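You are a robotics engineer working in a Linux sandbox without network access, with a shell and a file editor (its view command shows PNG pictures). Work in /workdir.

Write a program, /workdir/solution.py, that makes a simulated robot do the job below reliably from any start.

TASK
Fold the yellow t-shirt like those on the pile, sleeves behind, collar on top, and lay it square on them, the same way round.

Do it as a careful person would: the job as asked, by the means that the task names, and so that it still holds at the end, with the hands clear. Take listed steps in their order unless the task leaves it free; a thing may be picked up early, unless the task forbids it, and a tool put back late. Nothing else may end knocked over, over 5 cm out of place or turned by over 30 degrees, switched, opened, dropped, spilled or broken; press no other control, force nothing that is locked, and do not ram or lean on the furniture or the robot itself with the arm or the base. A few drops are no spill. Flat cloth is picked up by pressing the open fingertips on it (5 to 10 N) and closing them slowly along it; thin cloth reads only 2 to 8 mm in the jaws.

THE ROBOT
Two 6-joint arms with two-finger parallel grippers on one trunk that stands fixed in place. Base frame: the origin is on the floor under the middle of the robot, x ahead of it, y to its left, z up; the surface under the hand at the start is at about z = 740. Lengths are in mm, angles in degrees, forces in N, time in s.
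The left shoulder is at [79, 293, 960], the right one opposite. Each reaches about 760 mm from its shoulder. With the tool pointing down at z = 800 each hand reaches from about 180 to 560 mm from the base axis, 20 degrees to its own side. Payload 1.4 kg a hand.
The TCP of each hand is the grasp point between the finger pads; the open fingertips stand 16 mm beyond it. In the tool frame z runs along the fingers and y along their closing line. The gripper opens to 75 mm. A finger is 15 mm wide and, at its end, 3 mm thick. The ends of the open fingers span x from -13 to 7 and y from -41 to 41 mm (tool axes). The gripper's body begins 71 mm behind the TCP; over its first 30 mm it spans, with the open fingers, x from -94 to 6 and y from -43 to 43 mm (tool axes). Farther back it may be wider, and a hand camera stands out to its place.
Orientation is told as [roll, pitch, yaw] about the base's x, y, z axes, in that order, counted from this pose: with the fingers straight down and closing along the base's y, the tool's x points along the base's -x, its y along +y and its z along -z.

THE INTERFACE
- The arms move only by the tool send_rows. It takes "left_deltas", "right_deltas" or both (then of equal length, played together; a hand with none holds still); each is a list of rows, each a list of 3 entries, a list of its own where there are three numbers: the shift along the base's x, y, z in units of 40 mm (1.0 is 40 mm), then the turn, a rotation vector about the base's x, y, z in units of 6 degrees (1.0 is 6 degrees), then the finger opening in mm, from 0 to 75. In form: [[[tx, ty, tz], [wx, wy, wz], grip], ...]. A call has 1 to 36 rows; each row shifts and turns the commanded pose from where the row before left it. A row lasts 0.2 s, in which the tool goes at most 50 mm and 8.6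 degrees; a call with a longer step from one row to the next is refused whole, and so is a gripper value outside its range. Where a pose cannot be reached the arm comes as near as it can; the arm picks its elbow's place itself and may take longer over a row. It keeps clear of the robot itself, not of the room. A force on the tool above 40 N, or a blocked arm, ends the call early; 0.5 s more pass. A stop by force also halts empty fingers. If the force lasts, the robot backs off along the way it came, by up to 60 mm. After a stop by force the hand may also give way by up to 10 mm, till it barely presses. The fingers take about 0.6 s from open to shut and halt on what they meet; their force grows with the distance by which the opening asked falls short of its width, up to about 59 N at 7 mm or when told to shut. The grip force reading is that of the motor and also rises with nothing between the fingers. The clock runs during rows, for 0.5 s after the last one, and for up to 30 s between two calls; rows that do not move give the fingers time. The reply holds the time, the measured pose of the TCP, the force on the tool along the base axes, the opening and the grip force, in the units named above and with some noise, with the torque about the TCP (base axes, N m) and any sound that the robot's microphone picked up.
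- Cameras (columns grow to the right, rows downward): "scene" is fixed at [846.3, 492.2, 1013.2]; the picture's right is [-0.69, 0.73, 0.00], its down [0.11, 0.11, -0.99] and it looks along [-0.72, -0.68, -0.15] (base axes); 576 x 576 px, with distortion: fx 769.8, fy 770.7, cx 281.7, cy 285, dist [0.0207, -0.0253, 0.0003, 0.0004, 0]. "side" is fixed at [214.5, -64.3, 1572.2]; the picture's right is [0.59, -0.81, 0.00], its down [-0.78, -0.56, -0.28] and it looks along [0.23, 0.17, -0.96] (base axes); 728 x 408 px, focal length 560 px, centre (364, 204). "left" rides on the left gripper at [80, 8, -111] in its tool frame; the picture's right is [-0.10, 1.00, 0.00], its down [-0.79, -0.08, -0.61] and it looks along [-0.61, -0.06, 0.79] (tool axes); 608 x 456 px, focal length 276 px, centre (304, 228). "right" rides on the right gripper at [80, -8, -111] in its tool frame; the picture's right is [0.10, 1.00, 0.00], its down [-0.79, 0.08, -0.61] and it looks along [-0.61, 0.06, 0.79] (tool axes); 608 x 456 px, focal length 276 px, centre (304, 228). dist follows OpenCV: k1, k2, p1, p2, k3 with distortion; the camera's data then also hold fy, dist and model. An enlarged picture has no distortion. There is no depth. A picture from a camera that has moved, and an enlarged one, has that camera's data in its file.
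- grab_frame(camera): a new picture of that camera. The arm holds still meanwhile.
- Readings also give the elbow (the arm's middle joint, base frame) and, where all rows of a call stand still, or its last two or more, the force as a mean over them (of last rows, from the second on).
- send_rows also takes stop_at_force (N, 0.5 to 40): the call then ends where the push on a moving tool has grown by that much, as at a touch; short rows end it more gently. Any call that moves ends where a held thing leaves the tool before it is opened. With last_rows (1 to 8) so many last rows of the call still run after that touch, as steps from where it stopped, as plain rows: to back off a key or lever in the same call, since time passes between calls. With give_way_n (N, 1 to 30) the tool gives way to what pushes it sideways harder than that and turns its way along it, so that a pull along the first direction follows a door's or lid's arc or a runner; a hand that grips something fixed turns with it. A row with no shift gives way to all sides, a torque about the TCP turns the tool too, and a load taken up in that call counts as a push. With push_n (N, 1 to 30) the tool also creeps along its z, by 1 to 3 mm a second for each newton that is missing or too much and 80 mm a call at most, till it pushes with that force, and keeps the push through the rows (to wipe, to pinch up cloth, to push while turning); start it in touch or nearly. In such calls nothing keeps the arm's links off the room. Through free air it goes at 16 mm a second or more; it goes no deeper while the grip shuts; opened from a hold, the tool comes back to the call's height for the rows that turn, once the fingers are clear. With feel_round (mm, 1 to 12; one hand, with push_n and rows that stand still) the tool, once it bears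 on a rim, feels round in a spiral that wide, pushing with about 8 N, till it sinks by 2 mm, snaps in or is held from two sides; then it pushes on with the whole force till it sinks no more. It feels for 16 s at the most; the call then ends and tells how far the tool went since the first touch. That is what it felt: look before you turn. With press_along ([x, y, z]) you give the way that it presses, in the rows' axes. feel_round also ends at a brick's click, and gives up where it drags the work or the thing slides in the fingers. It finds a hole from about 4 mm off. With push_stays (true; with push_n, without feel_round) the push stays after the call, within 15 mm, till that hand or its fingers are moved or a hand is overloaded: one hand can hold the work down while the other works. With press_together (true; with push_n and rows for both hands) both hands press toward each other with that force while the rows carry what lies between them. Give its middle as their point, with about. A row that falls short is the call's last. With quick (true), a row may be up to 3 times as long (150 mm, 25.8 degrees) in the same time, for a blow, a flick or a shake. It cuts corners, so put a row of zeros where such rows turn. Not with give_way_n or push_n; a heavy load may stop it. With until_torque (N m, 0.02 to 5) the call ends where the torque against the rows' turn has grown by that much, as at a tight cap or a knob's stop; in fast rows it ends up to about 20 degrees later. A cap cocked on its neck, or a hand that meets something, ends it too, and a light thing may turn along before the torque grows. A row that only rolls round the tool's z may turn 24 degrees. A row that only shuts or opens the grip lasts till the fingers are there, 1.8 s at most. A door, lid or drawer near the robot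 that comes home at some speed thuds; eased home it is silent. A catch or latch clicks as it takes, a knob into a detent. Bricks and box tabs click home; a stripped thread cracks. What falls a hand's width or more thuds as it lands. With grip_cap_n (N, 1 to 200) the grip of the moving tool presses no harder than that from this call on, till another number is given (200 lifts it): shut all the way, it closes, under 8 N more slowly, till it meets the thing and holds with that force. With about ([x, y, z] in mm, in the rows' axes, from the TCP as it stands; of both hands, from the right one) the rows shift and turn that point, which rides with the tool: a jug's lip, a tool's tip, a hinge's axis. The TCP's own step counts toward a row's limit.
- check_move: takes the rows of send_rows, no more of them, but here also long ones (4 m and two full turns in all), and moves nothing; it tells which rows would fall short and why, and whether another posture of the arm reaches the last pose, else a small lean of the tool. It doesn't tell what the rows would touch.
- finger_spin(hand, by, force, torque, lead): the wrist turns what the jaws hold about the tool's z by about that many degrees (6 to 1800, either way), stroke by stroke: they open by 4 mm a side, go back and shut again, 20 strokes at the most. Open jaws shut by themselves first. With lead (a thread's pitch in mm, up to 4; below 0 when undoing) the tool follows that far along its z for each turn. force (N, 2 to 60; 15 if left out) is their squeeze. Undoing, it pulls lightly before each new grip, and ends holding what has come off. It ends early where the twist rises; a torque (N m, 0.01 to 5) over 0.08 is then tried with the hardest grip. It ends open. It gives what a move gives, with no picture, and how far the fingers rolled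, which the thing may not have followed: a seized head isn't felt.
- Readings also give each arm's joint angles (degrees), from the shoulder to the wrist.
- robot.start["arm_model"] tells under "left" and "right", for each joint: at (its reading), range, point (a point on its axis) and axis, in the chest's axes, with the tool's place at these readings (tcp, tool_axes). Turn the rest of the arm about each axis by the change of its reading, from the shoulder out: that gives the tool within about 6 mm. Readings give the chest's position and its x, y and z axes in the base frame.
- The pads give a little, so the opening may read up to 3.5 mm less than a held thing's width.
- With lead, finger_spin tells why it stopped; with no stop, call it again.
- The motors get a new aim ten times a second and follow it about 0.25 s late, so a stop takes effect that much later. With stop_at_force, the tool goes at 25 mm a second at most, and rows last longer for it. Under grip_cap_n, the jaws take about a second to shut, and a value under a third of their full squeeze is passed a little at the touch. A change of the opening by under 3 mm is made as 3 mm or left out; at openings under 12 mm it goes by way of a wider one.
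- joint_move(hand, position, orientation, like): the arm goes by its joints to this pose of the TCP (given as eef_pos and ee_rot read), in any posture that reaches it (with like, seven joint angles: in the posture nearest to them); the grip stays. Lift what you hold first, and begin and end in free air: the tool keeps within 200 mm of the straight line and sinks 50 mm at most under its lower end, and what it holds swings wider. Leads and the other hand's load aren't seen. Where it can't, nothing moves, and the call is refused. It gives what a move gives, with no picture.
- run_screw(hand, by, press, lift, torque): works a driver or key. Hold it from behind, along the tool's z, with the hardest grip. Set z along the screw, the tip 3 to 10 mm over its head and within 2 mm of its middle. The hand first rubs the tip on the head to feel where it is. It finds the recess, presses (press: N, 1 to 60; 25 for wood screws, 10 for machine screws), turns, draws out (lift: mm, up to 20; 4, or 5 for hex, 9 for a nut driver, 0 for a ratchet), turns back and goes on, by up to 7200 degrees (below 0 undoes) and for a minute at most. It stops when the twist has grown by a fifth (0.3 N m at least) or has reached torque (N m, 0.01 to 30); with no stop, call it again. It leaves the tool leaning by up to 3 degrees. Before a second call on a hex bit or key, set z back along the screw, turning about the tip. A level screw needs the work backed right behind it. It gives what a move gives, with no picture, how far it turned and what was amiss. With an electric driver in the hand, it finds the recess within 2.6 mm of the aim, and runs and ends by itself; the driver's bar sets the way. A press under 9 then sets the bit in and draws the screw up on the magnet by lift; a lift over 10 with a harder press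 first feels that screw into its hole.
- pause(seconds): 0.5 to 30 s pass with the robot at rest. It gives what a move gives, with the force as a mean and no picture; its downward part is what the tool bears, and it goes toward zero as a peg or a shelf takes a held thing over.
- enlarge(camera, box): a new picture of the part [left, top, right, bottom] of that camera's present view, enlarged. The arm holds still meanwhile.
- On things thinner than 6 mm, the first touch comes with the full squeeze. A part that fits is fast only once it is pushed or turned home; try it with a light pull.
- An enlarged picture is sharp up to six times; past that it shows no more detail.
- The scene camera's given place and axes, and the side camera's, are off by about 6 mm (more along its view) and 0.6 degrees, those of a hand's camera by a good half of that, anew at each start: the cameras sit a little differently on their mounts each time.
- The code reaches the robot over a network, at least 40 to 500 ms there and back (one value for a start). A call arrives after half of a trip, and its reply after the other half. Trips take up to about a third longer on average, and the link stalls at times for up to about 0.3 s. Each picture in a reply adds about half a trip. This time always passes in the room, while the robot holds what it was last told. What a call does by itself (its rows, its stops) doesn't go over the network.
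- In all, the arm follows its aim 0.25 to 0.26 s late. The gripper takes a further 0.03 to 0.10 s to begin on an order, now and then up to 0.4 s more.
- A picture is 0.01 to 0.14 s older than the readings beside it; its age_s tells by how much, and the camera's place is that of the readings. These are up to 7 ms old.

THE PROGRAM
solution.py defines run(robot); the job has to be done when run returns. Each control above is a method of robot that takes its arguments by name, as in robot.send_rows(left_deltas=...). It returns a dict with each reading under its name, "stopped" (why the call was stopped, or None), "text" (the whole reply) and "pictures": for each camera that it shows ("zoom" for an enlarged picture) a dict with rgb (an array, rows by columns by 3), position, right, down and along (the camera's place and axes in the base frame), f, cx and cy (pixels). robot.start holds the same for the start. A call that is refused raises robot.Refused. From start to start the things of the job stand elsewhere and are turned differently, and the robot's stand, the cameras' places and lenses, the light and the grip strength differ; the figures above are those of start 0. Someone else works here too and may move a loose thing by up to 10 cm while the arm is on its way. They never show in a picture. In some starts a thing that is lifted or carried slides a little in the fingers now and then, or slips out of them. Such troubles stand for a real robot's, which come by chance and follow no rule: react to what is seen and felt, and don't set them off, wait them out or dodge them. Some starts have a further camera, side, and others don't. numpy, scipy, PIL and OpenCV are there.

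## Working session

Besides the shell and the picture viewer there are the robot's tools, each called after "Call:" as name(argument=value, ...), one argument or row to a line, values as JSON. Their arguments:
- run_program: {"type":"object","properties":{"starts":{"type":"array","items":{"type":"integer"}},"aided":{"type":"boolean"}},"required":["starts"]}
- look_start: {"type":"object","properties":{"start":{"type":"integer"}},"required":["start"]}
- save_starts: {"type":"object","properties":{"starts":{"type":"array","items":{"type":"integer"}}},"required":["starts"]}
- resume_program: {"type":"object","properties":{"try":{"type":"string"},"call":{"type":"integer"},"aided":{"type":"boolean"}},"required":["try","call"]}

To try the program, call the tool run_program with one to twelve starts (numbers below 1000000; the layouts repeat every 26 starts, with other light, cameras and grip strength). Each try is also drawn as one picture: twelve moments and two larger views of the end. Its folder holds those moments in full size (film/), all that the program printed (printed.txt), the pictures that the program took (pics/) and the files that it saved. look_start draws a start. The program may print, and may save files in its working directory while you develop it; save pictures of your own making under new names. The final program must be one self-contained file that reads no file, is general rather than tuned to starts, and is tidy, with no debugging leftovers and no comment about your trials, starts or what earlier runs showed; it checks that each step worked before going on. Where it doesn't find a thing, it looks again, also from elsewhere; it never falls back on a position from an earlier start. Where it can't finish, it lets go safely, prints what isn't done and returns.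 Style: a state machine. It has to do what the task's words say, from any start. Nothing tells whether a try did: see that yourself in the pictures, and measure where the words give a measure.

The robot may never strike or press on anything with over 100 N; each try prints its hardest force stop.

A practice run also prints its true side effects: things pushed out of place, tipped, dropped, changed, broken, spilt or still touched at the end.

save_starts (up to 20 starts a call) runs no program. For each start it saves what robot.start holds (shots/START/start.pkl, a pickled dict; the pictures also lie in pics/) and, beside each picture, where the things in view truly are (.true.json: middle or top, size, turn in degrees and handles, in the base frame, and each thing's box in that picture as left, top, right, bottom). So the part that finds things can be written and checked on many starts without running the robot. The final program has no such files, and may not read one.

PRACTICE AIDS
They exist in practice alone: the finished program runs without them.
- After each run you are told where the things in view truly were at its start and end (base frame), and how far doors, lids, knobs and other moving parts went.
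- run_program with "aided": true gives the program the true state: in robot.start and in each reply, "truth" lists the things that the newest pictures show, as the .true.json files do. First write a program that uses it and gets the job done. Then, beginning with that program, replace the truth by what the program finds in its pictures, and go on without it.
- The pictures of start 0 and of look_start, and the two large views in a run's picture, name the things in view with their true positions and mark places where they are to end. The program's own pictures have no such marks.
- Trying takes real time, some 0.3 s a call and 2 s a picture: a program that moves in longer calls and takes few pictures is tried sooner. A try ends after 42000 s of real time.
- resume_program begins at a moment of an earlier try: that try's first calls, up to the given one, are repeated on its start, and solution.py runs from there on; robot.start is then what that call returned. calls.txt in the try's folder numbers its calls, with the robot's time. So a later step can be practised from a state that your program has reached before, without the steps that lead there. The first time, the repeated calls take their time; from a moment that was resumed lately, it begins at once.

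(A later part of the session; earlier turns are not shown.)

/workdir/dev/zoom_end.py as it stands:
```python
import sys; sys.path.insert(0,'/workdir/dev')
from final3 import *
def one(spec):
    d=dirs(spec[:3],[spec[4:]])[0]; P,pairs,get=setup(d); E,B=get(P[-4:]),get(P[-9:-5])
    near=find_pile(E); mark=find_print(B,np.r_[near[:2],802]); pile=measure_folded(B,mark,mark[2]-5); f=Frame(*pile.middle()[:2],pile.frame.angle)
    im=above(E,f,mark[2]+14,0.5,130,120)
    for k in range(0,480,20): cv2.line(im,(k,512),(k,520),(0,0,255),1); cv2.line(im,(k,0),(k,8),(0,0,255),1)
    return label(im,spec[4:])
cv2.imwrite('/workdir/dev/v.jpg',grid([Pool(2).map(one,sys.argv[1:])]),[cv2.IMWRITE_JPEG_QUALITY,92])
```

View /workdir/dev/v.jpg

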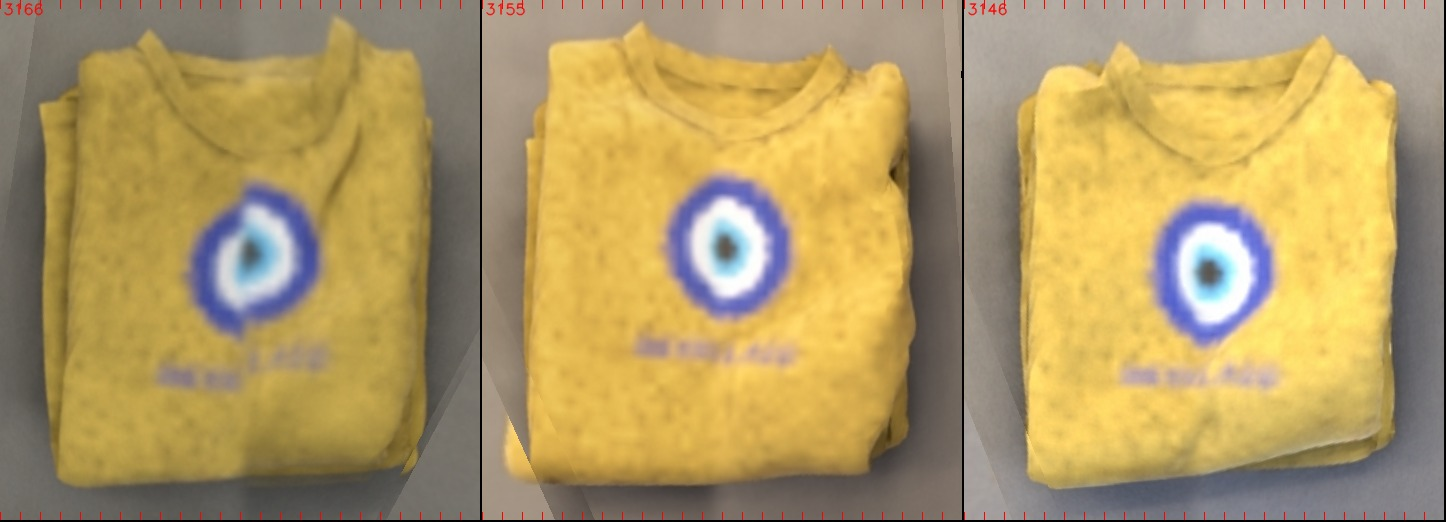

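Call:
run_program(
  starts=[3156,3158,3159,3161,3163,3164,3165,3167,3168,3169,3170,3171],
)

```text
start 3156: the program ran to its end; ended at 375 s after 304 calls; force stops 0; side effects: none; picture: runs/118_start3156/film.png
truly, at the start (base frame, mm): yellow t-shirt middle [490.0, 60.0, 742.0], its own corners (two of the hem, then the upper outer ends) [[323.0, -171.0, 742.0], [218.0, 145.0, 742.0], [519.0, 336.0, 743.0], [678.0, -143.0, 743.0]], the middle of its top edge [682.0, 124.0, 742.0], 100% lying open; folded yellow t-shirt middle [399.0, -400.0, 792.0], turned -95.0 degrees; folded yellow t-shirt middle [402.0, -410.0, 771.0], turned -94.0 degrees; folded yellow t-shirt middle [407.0, -407.0, 750.0], turned -97.0 degrees
truly, at the end (base frame, mm): yellow t-shirt middle [393.0, -409.0, 816.0], its own corners (two of the hem, then the upper outer ends) [[492.0, -390.0, 815.0], [461.0, -419.0, 818.0], [391.0, -426.0, 812.0], [409.0, -452.0, 823.0]], the middle of its top edge [503.0, -408.0, 805.0], 26% lying open; folded yellow t-shirt middle [399.0, -400.0, 792.0], turned -95.0 degrees; folded yellow t-shirt middle [402.0, -410.0, 771.0], turned -94.0 degrees; folded yellow t-shirt middle [407.0, -407.0, 750.0], turned -97.0 degrees
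The shirt lies folded on the pile.

start 3158: the program ran to its end; ended at 321 s after 280 calls; force stops 0; side effects: none; picture: runs/118_start3158/film.png
truly, at the start (base frame, mm): yellow t-shirt middle [498.0, -28.0, 742.0], its own corners (two of the hem, then the upper outer ends) [[225.0, -112.0, 742.0], [331.0, 203.0, 742.0], [687.0, 175.0, 743.0], [527.0, -304.0, 743.0]], the middle of its top edge [690.0, -92.0, 742.0], 100% lying open; folded yellow t-shirt middle [357.0, -497.0, 792.0], turned -101.0 degrees; folded yellow t-shirt middle [358.0, -511.0, 771.0], turned -100.0 degrees; folded yellow t-shirt middle [365.0, -505.0, 750.0], turned -102.0 degrees
truly, at the end (base frame, mm): yellow t-shirt middle [348.0, -492.0, 815.0], its own corners (two of the hem, then the upper outer ends) [[440.0, -480.0, 813.0], [421.0, -524.0, 812.0], [369.0, -441.0, 811.0], [359.0, -557.0, 818.0]], the middle of its top edge [460.0, -515.0, 804.0], 27% lying open; folded yellow t-shirt middle [357.0, -497.0, 792.0], turned -101.0 degrees; folded yellow t-shirt middle [358.0, -511.0, 771.0], turned -100.0 degrees; folded yellow t-shirt middle [365.0, -505.0, 750.0], turned -102.0 degrees
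The shirt lies folded on the pile.

start 3159: the program ran to its end; ended at 402 s after 306 calls; force stops 0; side effects: none; picture: runs/118_start3159/film.png
truly, at the start (base frame, mm): yellow t-shirt middle [487.0, 62.0, 742.0], its own corners (two of the hem, then the upper outer ends) [[233.0, -67.0, 742.0], [284.0, 262.0, 742.0], [639.0, 294.0, 743.0], [562.0, -205.0, 743.0]], the middle of its top edge [687.0, 31.0, 742.0], 100% lying open; folded yellow t-shirt middle [371.0, -384.0, 792.0], turned -90.0 degrees; folded yellow t-shirt middle [378.0, -390.0, 771.0], turned -88.0 degrees; folded yellow t-shirt middle [381.0, -385.0, 750.0], turned -91.0 degrees
truly, at the end (base frame, mm): yellow t-shirt middle [362.0, -388.0, 818.0], its own corners (two of the hem, then the upper outer ends) [[458.0, -357.0, 813.0], [444.0, -404.0, 817.0], [357.0, -437.0, 816.0], [387.0, -445.0, 831.0]], the middle of its top edge [464.0, -391.0, 804.0], 25% lying open; folded yellow t-shirt middle [371.0, -384.0, 792.0], turned -90.0 degrees; folded yellow t-shirt middle [378.0, -390.0, 771.0], turned -88.0 degrees; folded yellow t-shirt middle [381.0, -385.0, 750.0], turned -91.0 degrees
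The shirt lies folded on the pile.

start 3161: the program ran to its end; ended at 329 s after 277 calls; force stops 0; side effects: none; picture: runs/118_start3161/film.png
truly, at the start (base frame, mm): yellow t-shirt middle [441.0, -20.0, 742.0], its own corners (two of the hem, then the upper outer ends) [[193.0, -161.0, 742.0], [228.0, 170.0, 742.0], [581.0, 219.0, 743.0], [529.0, -283.0, 743.0]], the middle of its top edge [643.0, -41.0, 742.0], 100% lying open; folded yellow t-shirt middle [388.0, -470.0, 792.0], turned -91.0 degrees; folded yellow t-shirt middle [393.0, -477.0, 771.0], turned -90.0 degrees; folded yellow t-shirt middle [397.0, -473.0, 750.0], turned -92.0 degrees
truly, at the end (base frame, mm): yellow t-shirt middle [374.0, -483.0, 816.0], its own corners (two of the hem, then the upper outer ends) [[460.0, -446.0, 813.0], [442.0, -493.0, 816.0], [390.0, -497.0, 810.0], [405.0, -513.0, 815.0]], the middle of its top edge [489.0, -482.0, 806.0], 27% lying open; folded yellow t-shirt middle [388.0, -470.0, 792.0], turned -91.0 degrees; folded yellow t-shirt middle [393.0, -477.0, 771.0], turned -90.0 degrees; folded yellow t-shirt middle [397.0, -473.0, 750.0], turned -92.0 degrees
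The shirt lies folded on the pile.

start 3163: the program ran to its end; ended at 373 s after 302 calls; force stops 0; side effects: none; picture: runs/118_start3163/film.png
truly, at the start (base frame, mm): yellow t-shirt middle [503.0, 83.0, 742.0], its own corners (two of the hem, then the upper outer ends) [[287.0, -103.0, 742.0], [258.0, 229.0, 742.0], [596.0, 344.0, 743.0], [639.0, -159.0, 743.0]], the middle of its top edge [705.0, 100.0, 742.0], 100% lying open; folded yellow t-shirt middle [433.0, -355.0, 792.0], turned -112.0 degrees; folded yellow t-shirt middle [432.0, -362.0, 771.0], turned -111.0 degrees; folded yellow t-shirt middle [439.0, -357.0, 750.0], turned -114.0 degrees
truly, at the end (base frame, mm): yellow t-shirt middle [420.0, -354.0, 815.0], its own corners (two of the hem, then the upper outer ends) [[511.0, -381.0, 812.0], [486.0, -423.0, 819.0], [441.0, -347.0, 811.0], [425.0, -347.0, 825.0]], the middle of its top edge [518.0, -406.0, 804.0], 29% lying open; folded yellow t-shirt middle [432.0, -356.0, 792.0], turned -112.0 degrees; folded yellow t-shirt middle [432.0, -362.0, 771.0], turned -111.0 degrees; folded yellow t-shirt middle [439.0, -357.0, 750.0], turned -114.0 degrees
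The shirt lies folded on the pile.

start 3164: the program ran to its end; ended at 346 s after 301 calls; force stops 0; side effects: none; picture: runs/118_start3164/film.png
truly, at the start (base frame, mm): yellow t-shirt middle [536.0, 106.0, 742.0], its own corners (two of the hem, then the upper outer ends) [[315.0, -74.0, 742.0], [295.0, 258.0, 742.0], [636.0, 364.0, 743.0], [666.0, -139.0, 743.0]], the middle of its top edge [738.0, 118.0, 742.0], 100% lying open; folded yellow t-shirt middle [435.0, -304.0, 792.0], turned -106.0 degrees; folded yellow t-shirt middle [435.0, -315.0, 771.0], turned -105.0 degrees; folded yellow t-shirt middle [442.0, -309.0, 750.0], turned -108.0 degrees
truly, at the end (base frame, mm): yellow t-shirt middle [422.0, -301.0, 816.0], its own corners (two of the hem, then the upper outer ends) [[510.0, -315.0, 812.0], [497.0, -327.0, 817.0], [444.0, -238.0, 810.0], [442.0, -363.0, 819.0]], the middle of its top edge [532.0, -331.0, 804.0], 25% lying open; folded yellow t-shirt middle [435.0, -304.0, 792.0], turned -106.0 degrees; folded yellow t-shirt middle [435.0, -315.0, 771.0], turned -105.0 degrees; folded yellow t-shirt middle [442.0, -309.0, 750.0], turned -108.0 degrees
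The shirt lies folded on the pile.

start 3165: the program ran to its end; ended at 316 s after 271 calls; force stops 0; side effects: none; picture: runs/118_start3165/film.png
truly, at the start (base frame, mm): yellow t-shirt middle [496.0, -42.0, 742.0], its own corners (two of the hem, then the upper outer ends) [[243.0, -173.0, 742.0], [291.0, 156.0, 742.0], [646.0, 191.0, 743.0], [573.0, -308.0, 743.0]], the middle of its top edge [697.0, -71.0, 742.0], 100% lying open; folded yellow t-shirt middle [491.0, -580.0, 792.0], turned -74.0 degrees; folded yellow t-shirt middle [497.0, -584.0, 771.0], turned -73.0 degrees; folded yellow t-shirt middle [501.0, -575.0, 750.0], turned -76.0 degrees
truly, at the end (base frame, mm): yellow t-shirt middle [481.0, -594.0, 817.0], its own corners (two of the hem, then the upper outer ends) [[558.0, -544.0, 813.0], [550.0, -580.0, 820.0], [513.0, -597.0, 811.0], [530.0, -636.0, 831.0]], the middle of its top edge [582.0, -558.0, 807.0], 25% lying open; folded yellow t-shirt middle [491.0, -580.0, 792.0], turned -74.0 degrees; folded yellow t-shirt middle [497.0, -584.0, 771.0], turned -73.0 degrees; folded yellow t-shirt middle [501.0, -575.0, 750.0], turned -76.0 degrees
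The shirt lies folded on the pile.

start 3167: the program ran to its end; ended at 407 s after 286 calls; force stops 0; side effects: none; picture: runs/118_start3167/film.png
truly, at the start (base frame, mm): yellow t-shirt middle [533.0, -136.0, 742.0], its own corners (two of the hem, then the upper outer ends) [[299.0, -299.0, 742.0], [305.0, 34.0, 742.0], [651.0, 114.0, 742.0], [644.0, -390.0, 743.0]], the middle of its top edge [736.0, -140.0, 742.0], 100% lying open; folded yellow t-shirt middle [405.0, -557.0, 792.0], turned -96.0 degrees; folded yellow t-shirt middle [408.0, -568.0, 771.0], turned -95.0 degrees; folded yellow t-shirt middle [414.0, -564.0, 750.0], turned -98.0 degrees
truly, at the end (base frame, mm): yellow t-shirt middle [390.0, -556.0, 815.0], its own corners (two of the hem, then the upper outer ends) [[468.0, -549.0, 812.0], [449.0, -615.0, 820.0], [411.0, -516.0, 811.0], [418.0, -593.0, 818.0]], the middle of its top edge [507.0, -583.0, 804.0], 28% lying open; folded yellow t-shirt middle [405.0, -557.0, 792.0], turned -96.0 degrees; folded yellow t-shirt middle [408.0, -568.0, 771.0], turned -95.0 degrees; folded yellow t-shirt middle [414.0, -564.0, 750.0], turned -98.0 degrees
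The shirt lies folded on the pile.

start 3168: the program ran to its end; ended at 349 s after 316 calls; force stops 0; side effects: none; picture: runs/118_start3168/film.png
truly, at the start (base frame, mm): yellow t-shirt middle [418.0, 44.0, 742.0], its own corners (two of the hem, then the upper outer ends) [[196.0, -136.0, 742.0], [178.0, 197.0, 742.0], [519.0, 302.0, 743.0], [547.0, -202.0, 743.0]], the middle of its top edge [621.0, 55.0, 742.0], 100% lying open; folded yellow t-shirt middle [481.0, -470.0, 792.0], turned -107.0 degrees; folded yellow t-shirt middle [482.0, -481.0, 771.0], turned -106.0 degrees
truly, at the end (base frame, mm): yellow t-shirt middle [473.0, -465.0, 818.0], its own corners (two of the hem, then the upper outer ends) [[558.0, -461.0, 810.0], [527.0, -506.0, 813.0], [484.0, -433.0, 819.0], [493.0, -503.0, 815.0]], the middle of its top edge [573.0, -516.0, 804.0], 27% lying open; folded yellow t-shirt middle [481.0, -470.0, 792.0], turned -107.0 degrees; folded yellow t-shirt middle [482.0, -481.0, 771.0], turned -106.0 degrees; folded yellow t-shirt middle [488.0, -475.0, 750.0], turned -108.0 degrees
The shirt lies folded on the pile.

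start 3169: the program ran to its end; ended at 351 s after 302 calls; force stops 0; side effects: none; picture: runs/118_start3169/film.png
truly, at the start (base frame, mm): yellow t-shirt middle [487.0, -98.0, 742.0], its own corners (two of the hem, then the upper outer ends) [[237.0, -235.0, 742.0], [277.0, 95.0, 742.0], [631.0, 139.0, 743.0], [571.0, -362.0, 743.0]], the middle of its top edge [688.0, -122.0, 742.0], 100% lying open; folded yellow t-shirt middle [507.0, -489.0, 792.0], turned -118.0 degrees
truly, at the end (base frame, mm): yellow t-shirt middle [493.0, -488.0, 816.0], its own corners (two of the hem, then the upper outer ends) [[580.0, -512.0, 812.0], [553.0, -531.0, 813.0], [512.0, -489.0, 809.0], [487.0, -554.0, 824.0]], the middle of its top edge [597.0, -538.0, 804.0], 26% lying open; folded yellow t-shirt middle [507.0, -489.0, 792.0], turned -118.0 degrees; folded yellow t-shirt middle [504.0, -492.0, 771.0], turned -117.0 degrees; folded yellow t-shirt middle [512.0, -490.0, 750.0], turned -120.0 degrees
The shirt lies folded on the pile.

start 3170: the program ran to its end; ended at 412 s after 300 calls; force stops 0; side effects: none; picture: runs/118_start3170/film.png
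truly, at the start (base frame, mm): yellow t-shirt middle [505.0, 106.0, 742.0], its own corners (two of the hem, then the upper outer ends) [[291.0, -83.0, 742.0], [258.0, 248.0, 742.0], [594.0, 368.0, 743.0], [644.0, -134.0, 743.0]], the middle of its top edge [707.0, 126.0, 742.0], 100% lying open; folded yellow t-shirt middle [475.0, -348.0, 792.0], turned -101.0 degrees; folded yellow t-shirt middle [477.0, -363.0, 771.0], turned -100.0 degrees; folded yellow t-shirt middle [483.0, -356.0, 750.0], turned -102.0 degrees
truly, at the end (base frame, mm): yellow t-shirt middle [465.0, -347.0, 817.0], its own corners (two of the hem, then the upper outer ends) [[540.0, -341.0, 812.0], [523.0, -399.0, 818.0], [485.0, -302.0, 811.0], [489.0, -410.0, 825.0]], the middle of its top edge [574.0, -389.0, 804.0], 27% lying open; folded yellow t-shirt middle [475.0, -348.0, 792.0], turned -101.0 degrees; folded yellow t-shirt middle [477.0, -363.0, 771.0], turned -100.0 degrees; folded yellow t-shirt middle [483.0, -356.0, 750.0], turned -102.0 degrees
The shirt lies folded on the pile.

start 3171: the program ran to its end; ended at 374 s after 305 calls; force stops 0; side effects: none; picture: runs/118_start3171/film.png
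truly, at the start (base frame, mm): yellow t-shirt middle [540.0, 103.0, 742.0], its own corners (two of the hem, then the upper outer ends) [[302.0, -53.0, 742.0], [316.0, 279.0, 742.0], [666.0, 350.0, 743.0], [644.0, -154.0, 743.0]], the middle of its top edge [743.0, 94.0, 742.0], 100% lying open; folded yellow t-shirt middle [492.0, -352.0, 792.0], turned -91.0 degrees; folded yellow t-shirt middle [497.0, -359.0, 771.0], turned -90.0 degrees; folded yellow t-shirt middle [501.0, -355.0, 750.0], turned -93.0 degrees
truly, at the end (base frame, mm): yellow t-shirt middle [480.0, -361.0, 816.0], its own corners (two of the hem, then the upper outer ends) [[578.0, -334.0, 812.0], [548.0, -372.0, 818.0], [492.0, -380.0, 815.0], [511.0, -406.0, 825.0]], the middle of its top edge [590.0, -364.0, 804.0], 27% lying open; folded yellow t-shirt middle [492.0, -352.0, 792.0], turned -91.0 degrees; folded yellow t-shirt middle [497.0, -359.0, 771.0], turned -90.0 degrees; folded yellow t-shirt middle [501.0, -355.0, 750.0], turned -93.0 degrees
The shirt lies folded on the pile.
```

Call:
save_starts(
  starts=[3156,3158,3159,3161,3163,3164,3165,3167,3168,3169,3170,3171],
)

```text
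shots/3156: start.pkl, pics/000_scene.true.json, pics/000_right.true.json, pics/000_left.true.json, pics/000_side.true.json
shots/3158: start.pkl, pics/000_scene.true.json, pics/000_right.true.json, pics/000_left.true.json, pics/000_side.true.json
shots/3159: start.pkl, pics/000_scene.true.json, pics/000_right.true.json, pics/000_left.true.json, pics/000_side.true.json
shots/3161: start.pkl, pics/000_scene.true.json, pics/000_right.true.json, pics/000_left.true.json, pics/000_side.true.json
shots/3163: start.pkl, pics/000_scene.true.json, pics/000_right.true.json, pics/000_left.true.json, pics/000_side.true.json
shots/3164: start.pkl, pics/000_scene.true.json, pics/000_right.true.json, pics/000_left.true.json, pics/000_side.true.json
shots/3165: start.pkl, pics/000_scene.true.json, pics/000_right.true.json, pics/000_left.true.json, pics/000_side.true.json
shots/3167: start.pkl, pics/000_scene.true.json, pics/000_right.true.json, pics/000_left.true.json, pics/000_side.true.json
shots/3168: start.pkl, pics/000_scene.true.json, pics/000_right.true.json, pics/000_left.true.json, pics/000_side.true.json
shots/3169: start.pkl, pics/000_scene.true.json, pics/000_right.true.json, pics/000_left.true.json, pics/000_side.true.json
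shots/3170: start.pkl, pics/000_scene.true.json, pics/000_right.true.json, pics/000_left.true.json, pics/000_side.true.json
shots/3171: start.pkl, pics/000_scene.true.json, pics/000_right.true.json, pics/000_left.true.json, pics/000_side.true.json
```

```bash
cd /workdir; R=$(ls runs | tail -1 | cut -c1-3); echo $R; rm -f dev/v.jpg; python3 dev/final3.py $R
```

```text
118
3156 before 182 | R102 L94 N107 F117 | end 195x224
3158 before 175 | R90 L98 N107 F121 | end 188x228
3159 before 174 | R90 L96 N107 F107 | end 186x214
3161 before 177 | R102 L94 N117 F115 | end 195x232
3163 before 192 | R100 L108 N109 F111 | end 208x220
3164 before 169 | R94 L94 N113 F111 | end 187x224
3165 before 179 | R110 L98 N115 F109 | end 207x224
3167 before 184 | R98 L98 N117 F119 | end 195x236
3168 before 182 | R92 L102 N103 F115 | end 194x218
3169 before 180 | R94 L96 N115 F115 | end 190x230
3170 before 170 | R94 L102 N105 F117 | end 196x222
3171 before 182 | R98 L94 N109 F109 | end 191x218
mean before 179 | R97 L98 N110 F114 | end 194x224 (pile R93 L92 N110 F109, 186x219)
sd   before 6 | R5 L4 N5 F4 | end 7x6
```

View /workdir/dev/v.jpg

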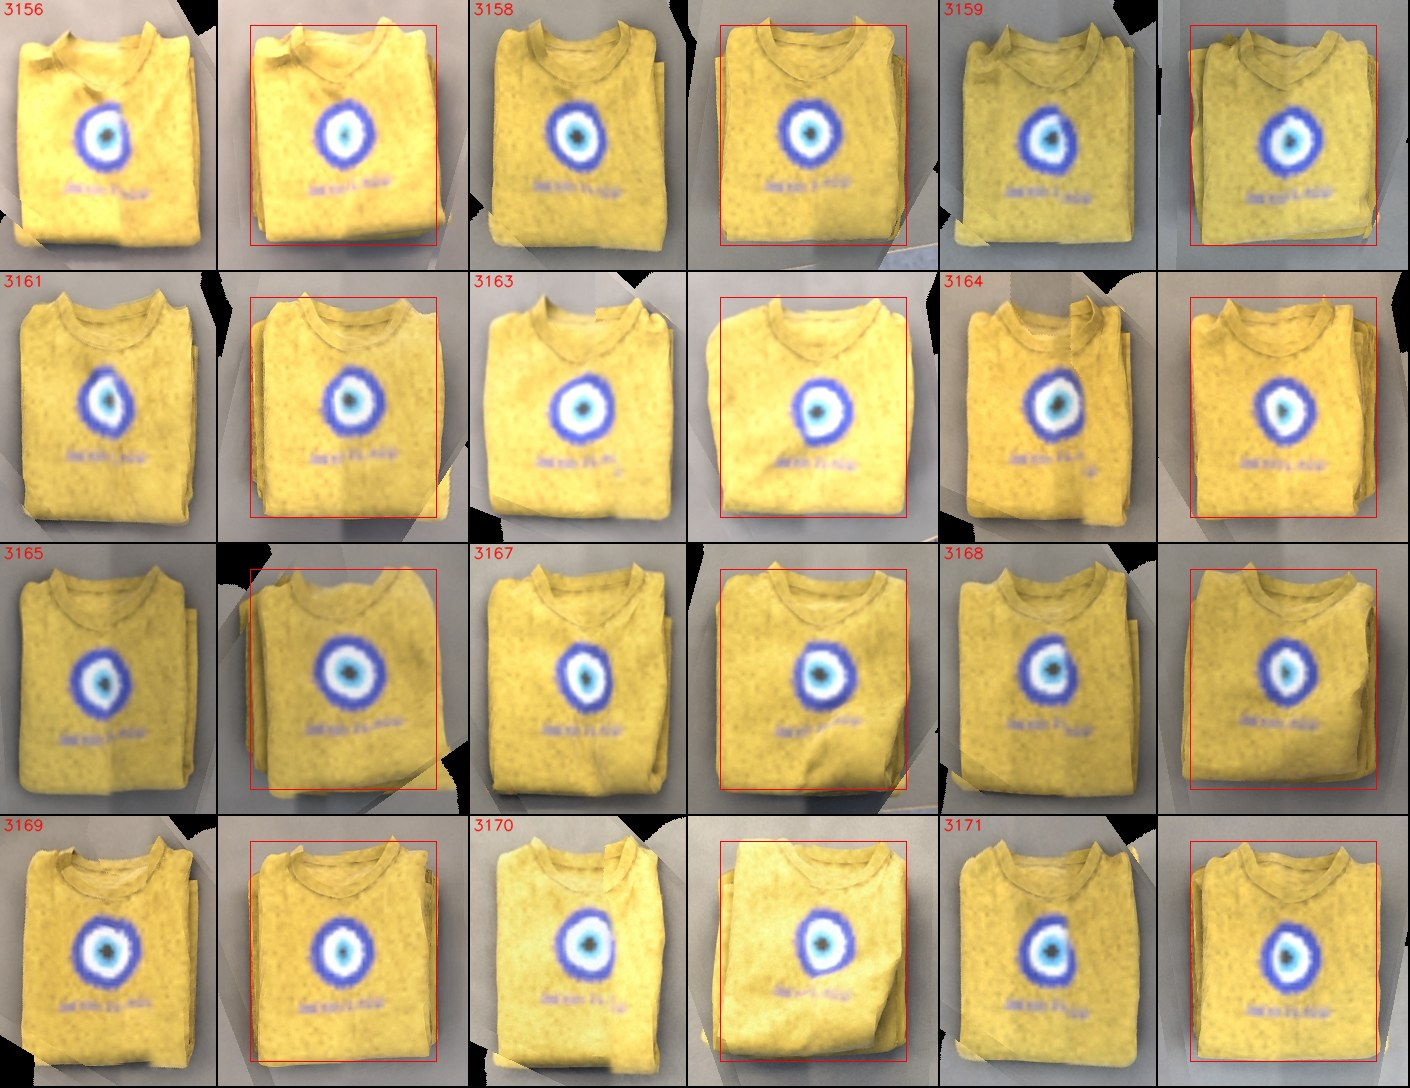

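```bash
cd /workdir; rm -f dev/v.jpg; python3 dev/zoom_end.py 118_3170 118_3167 118_3165
```

```text
(no output)
```

View /workdir/dev/v.jpg

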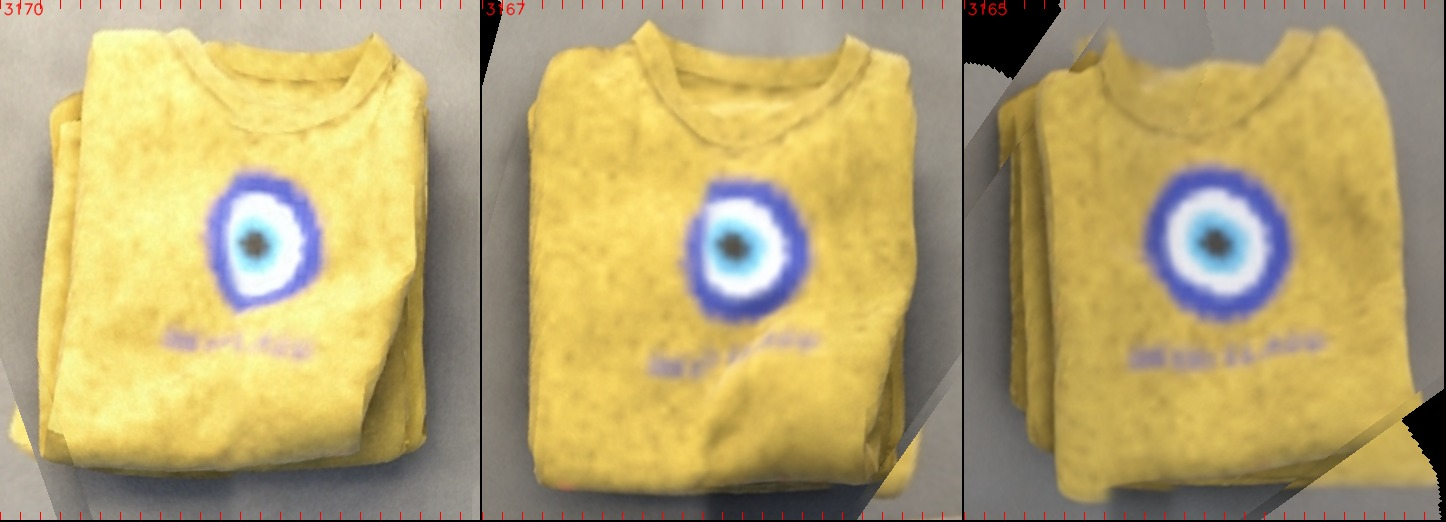

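```bash
cd /workdir; rm -f dev/v.jpg; python3 dev/zoom_end.py 118_3163 118_3168 118_3164; cmp solution.py runs/118_start3171/solution.py && echo "final file = tested file"; grep -nE "open\(|pickle|imread|imwrite|truth|import " solution.py; grep -niE "#.*\b(trial|earlier run|start [0-9]|debug|todo)" solution.py; grep -n "print(f\|  print(" solution.py
```

```text
final file = tested file
2:from collections import Counter
4:import cv2
5:import numpy as np
6:from scipy.spatial.transform import Rotation
1273:                print(f"Trouble in {name}: {trouble}")
1277:        print(f"Not done: {self.undone}." if self.undone else "The shirt lies folded on the pile.")
```

View /workdir/dev/v.jpg

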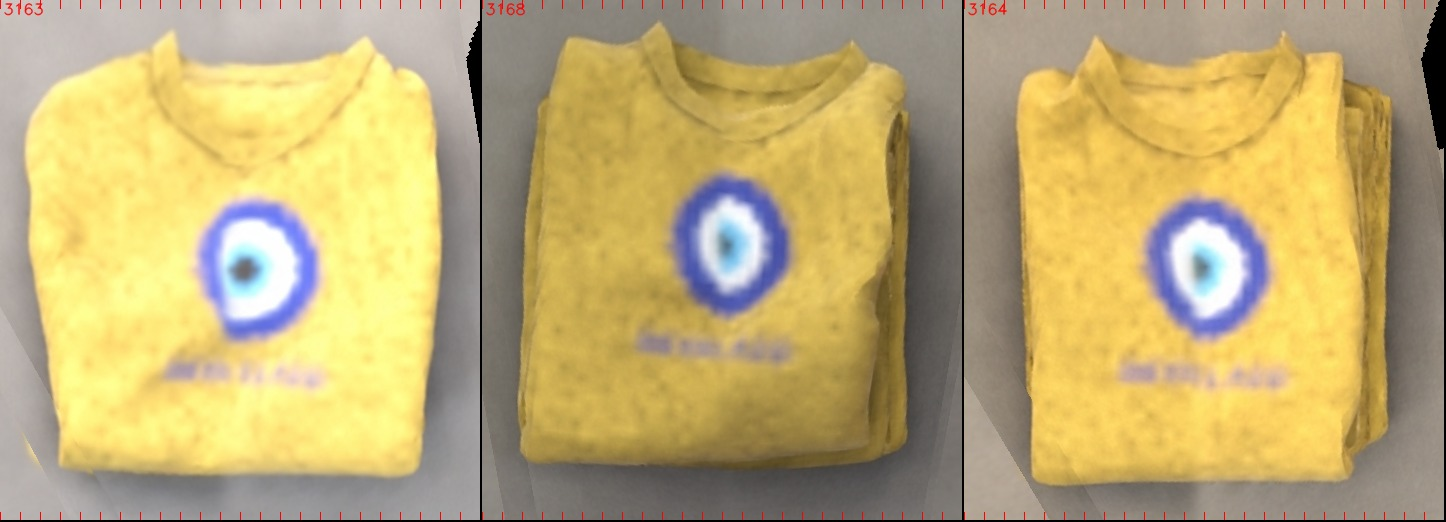

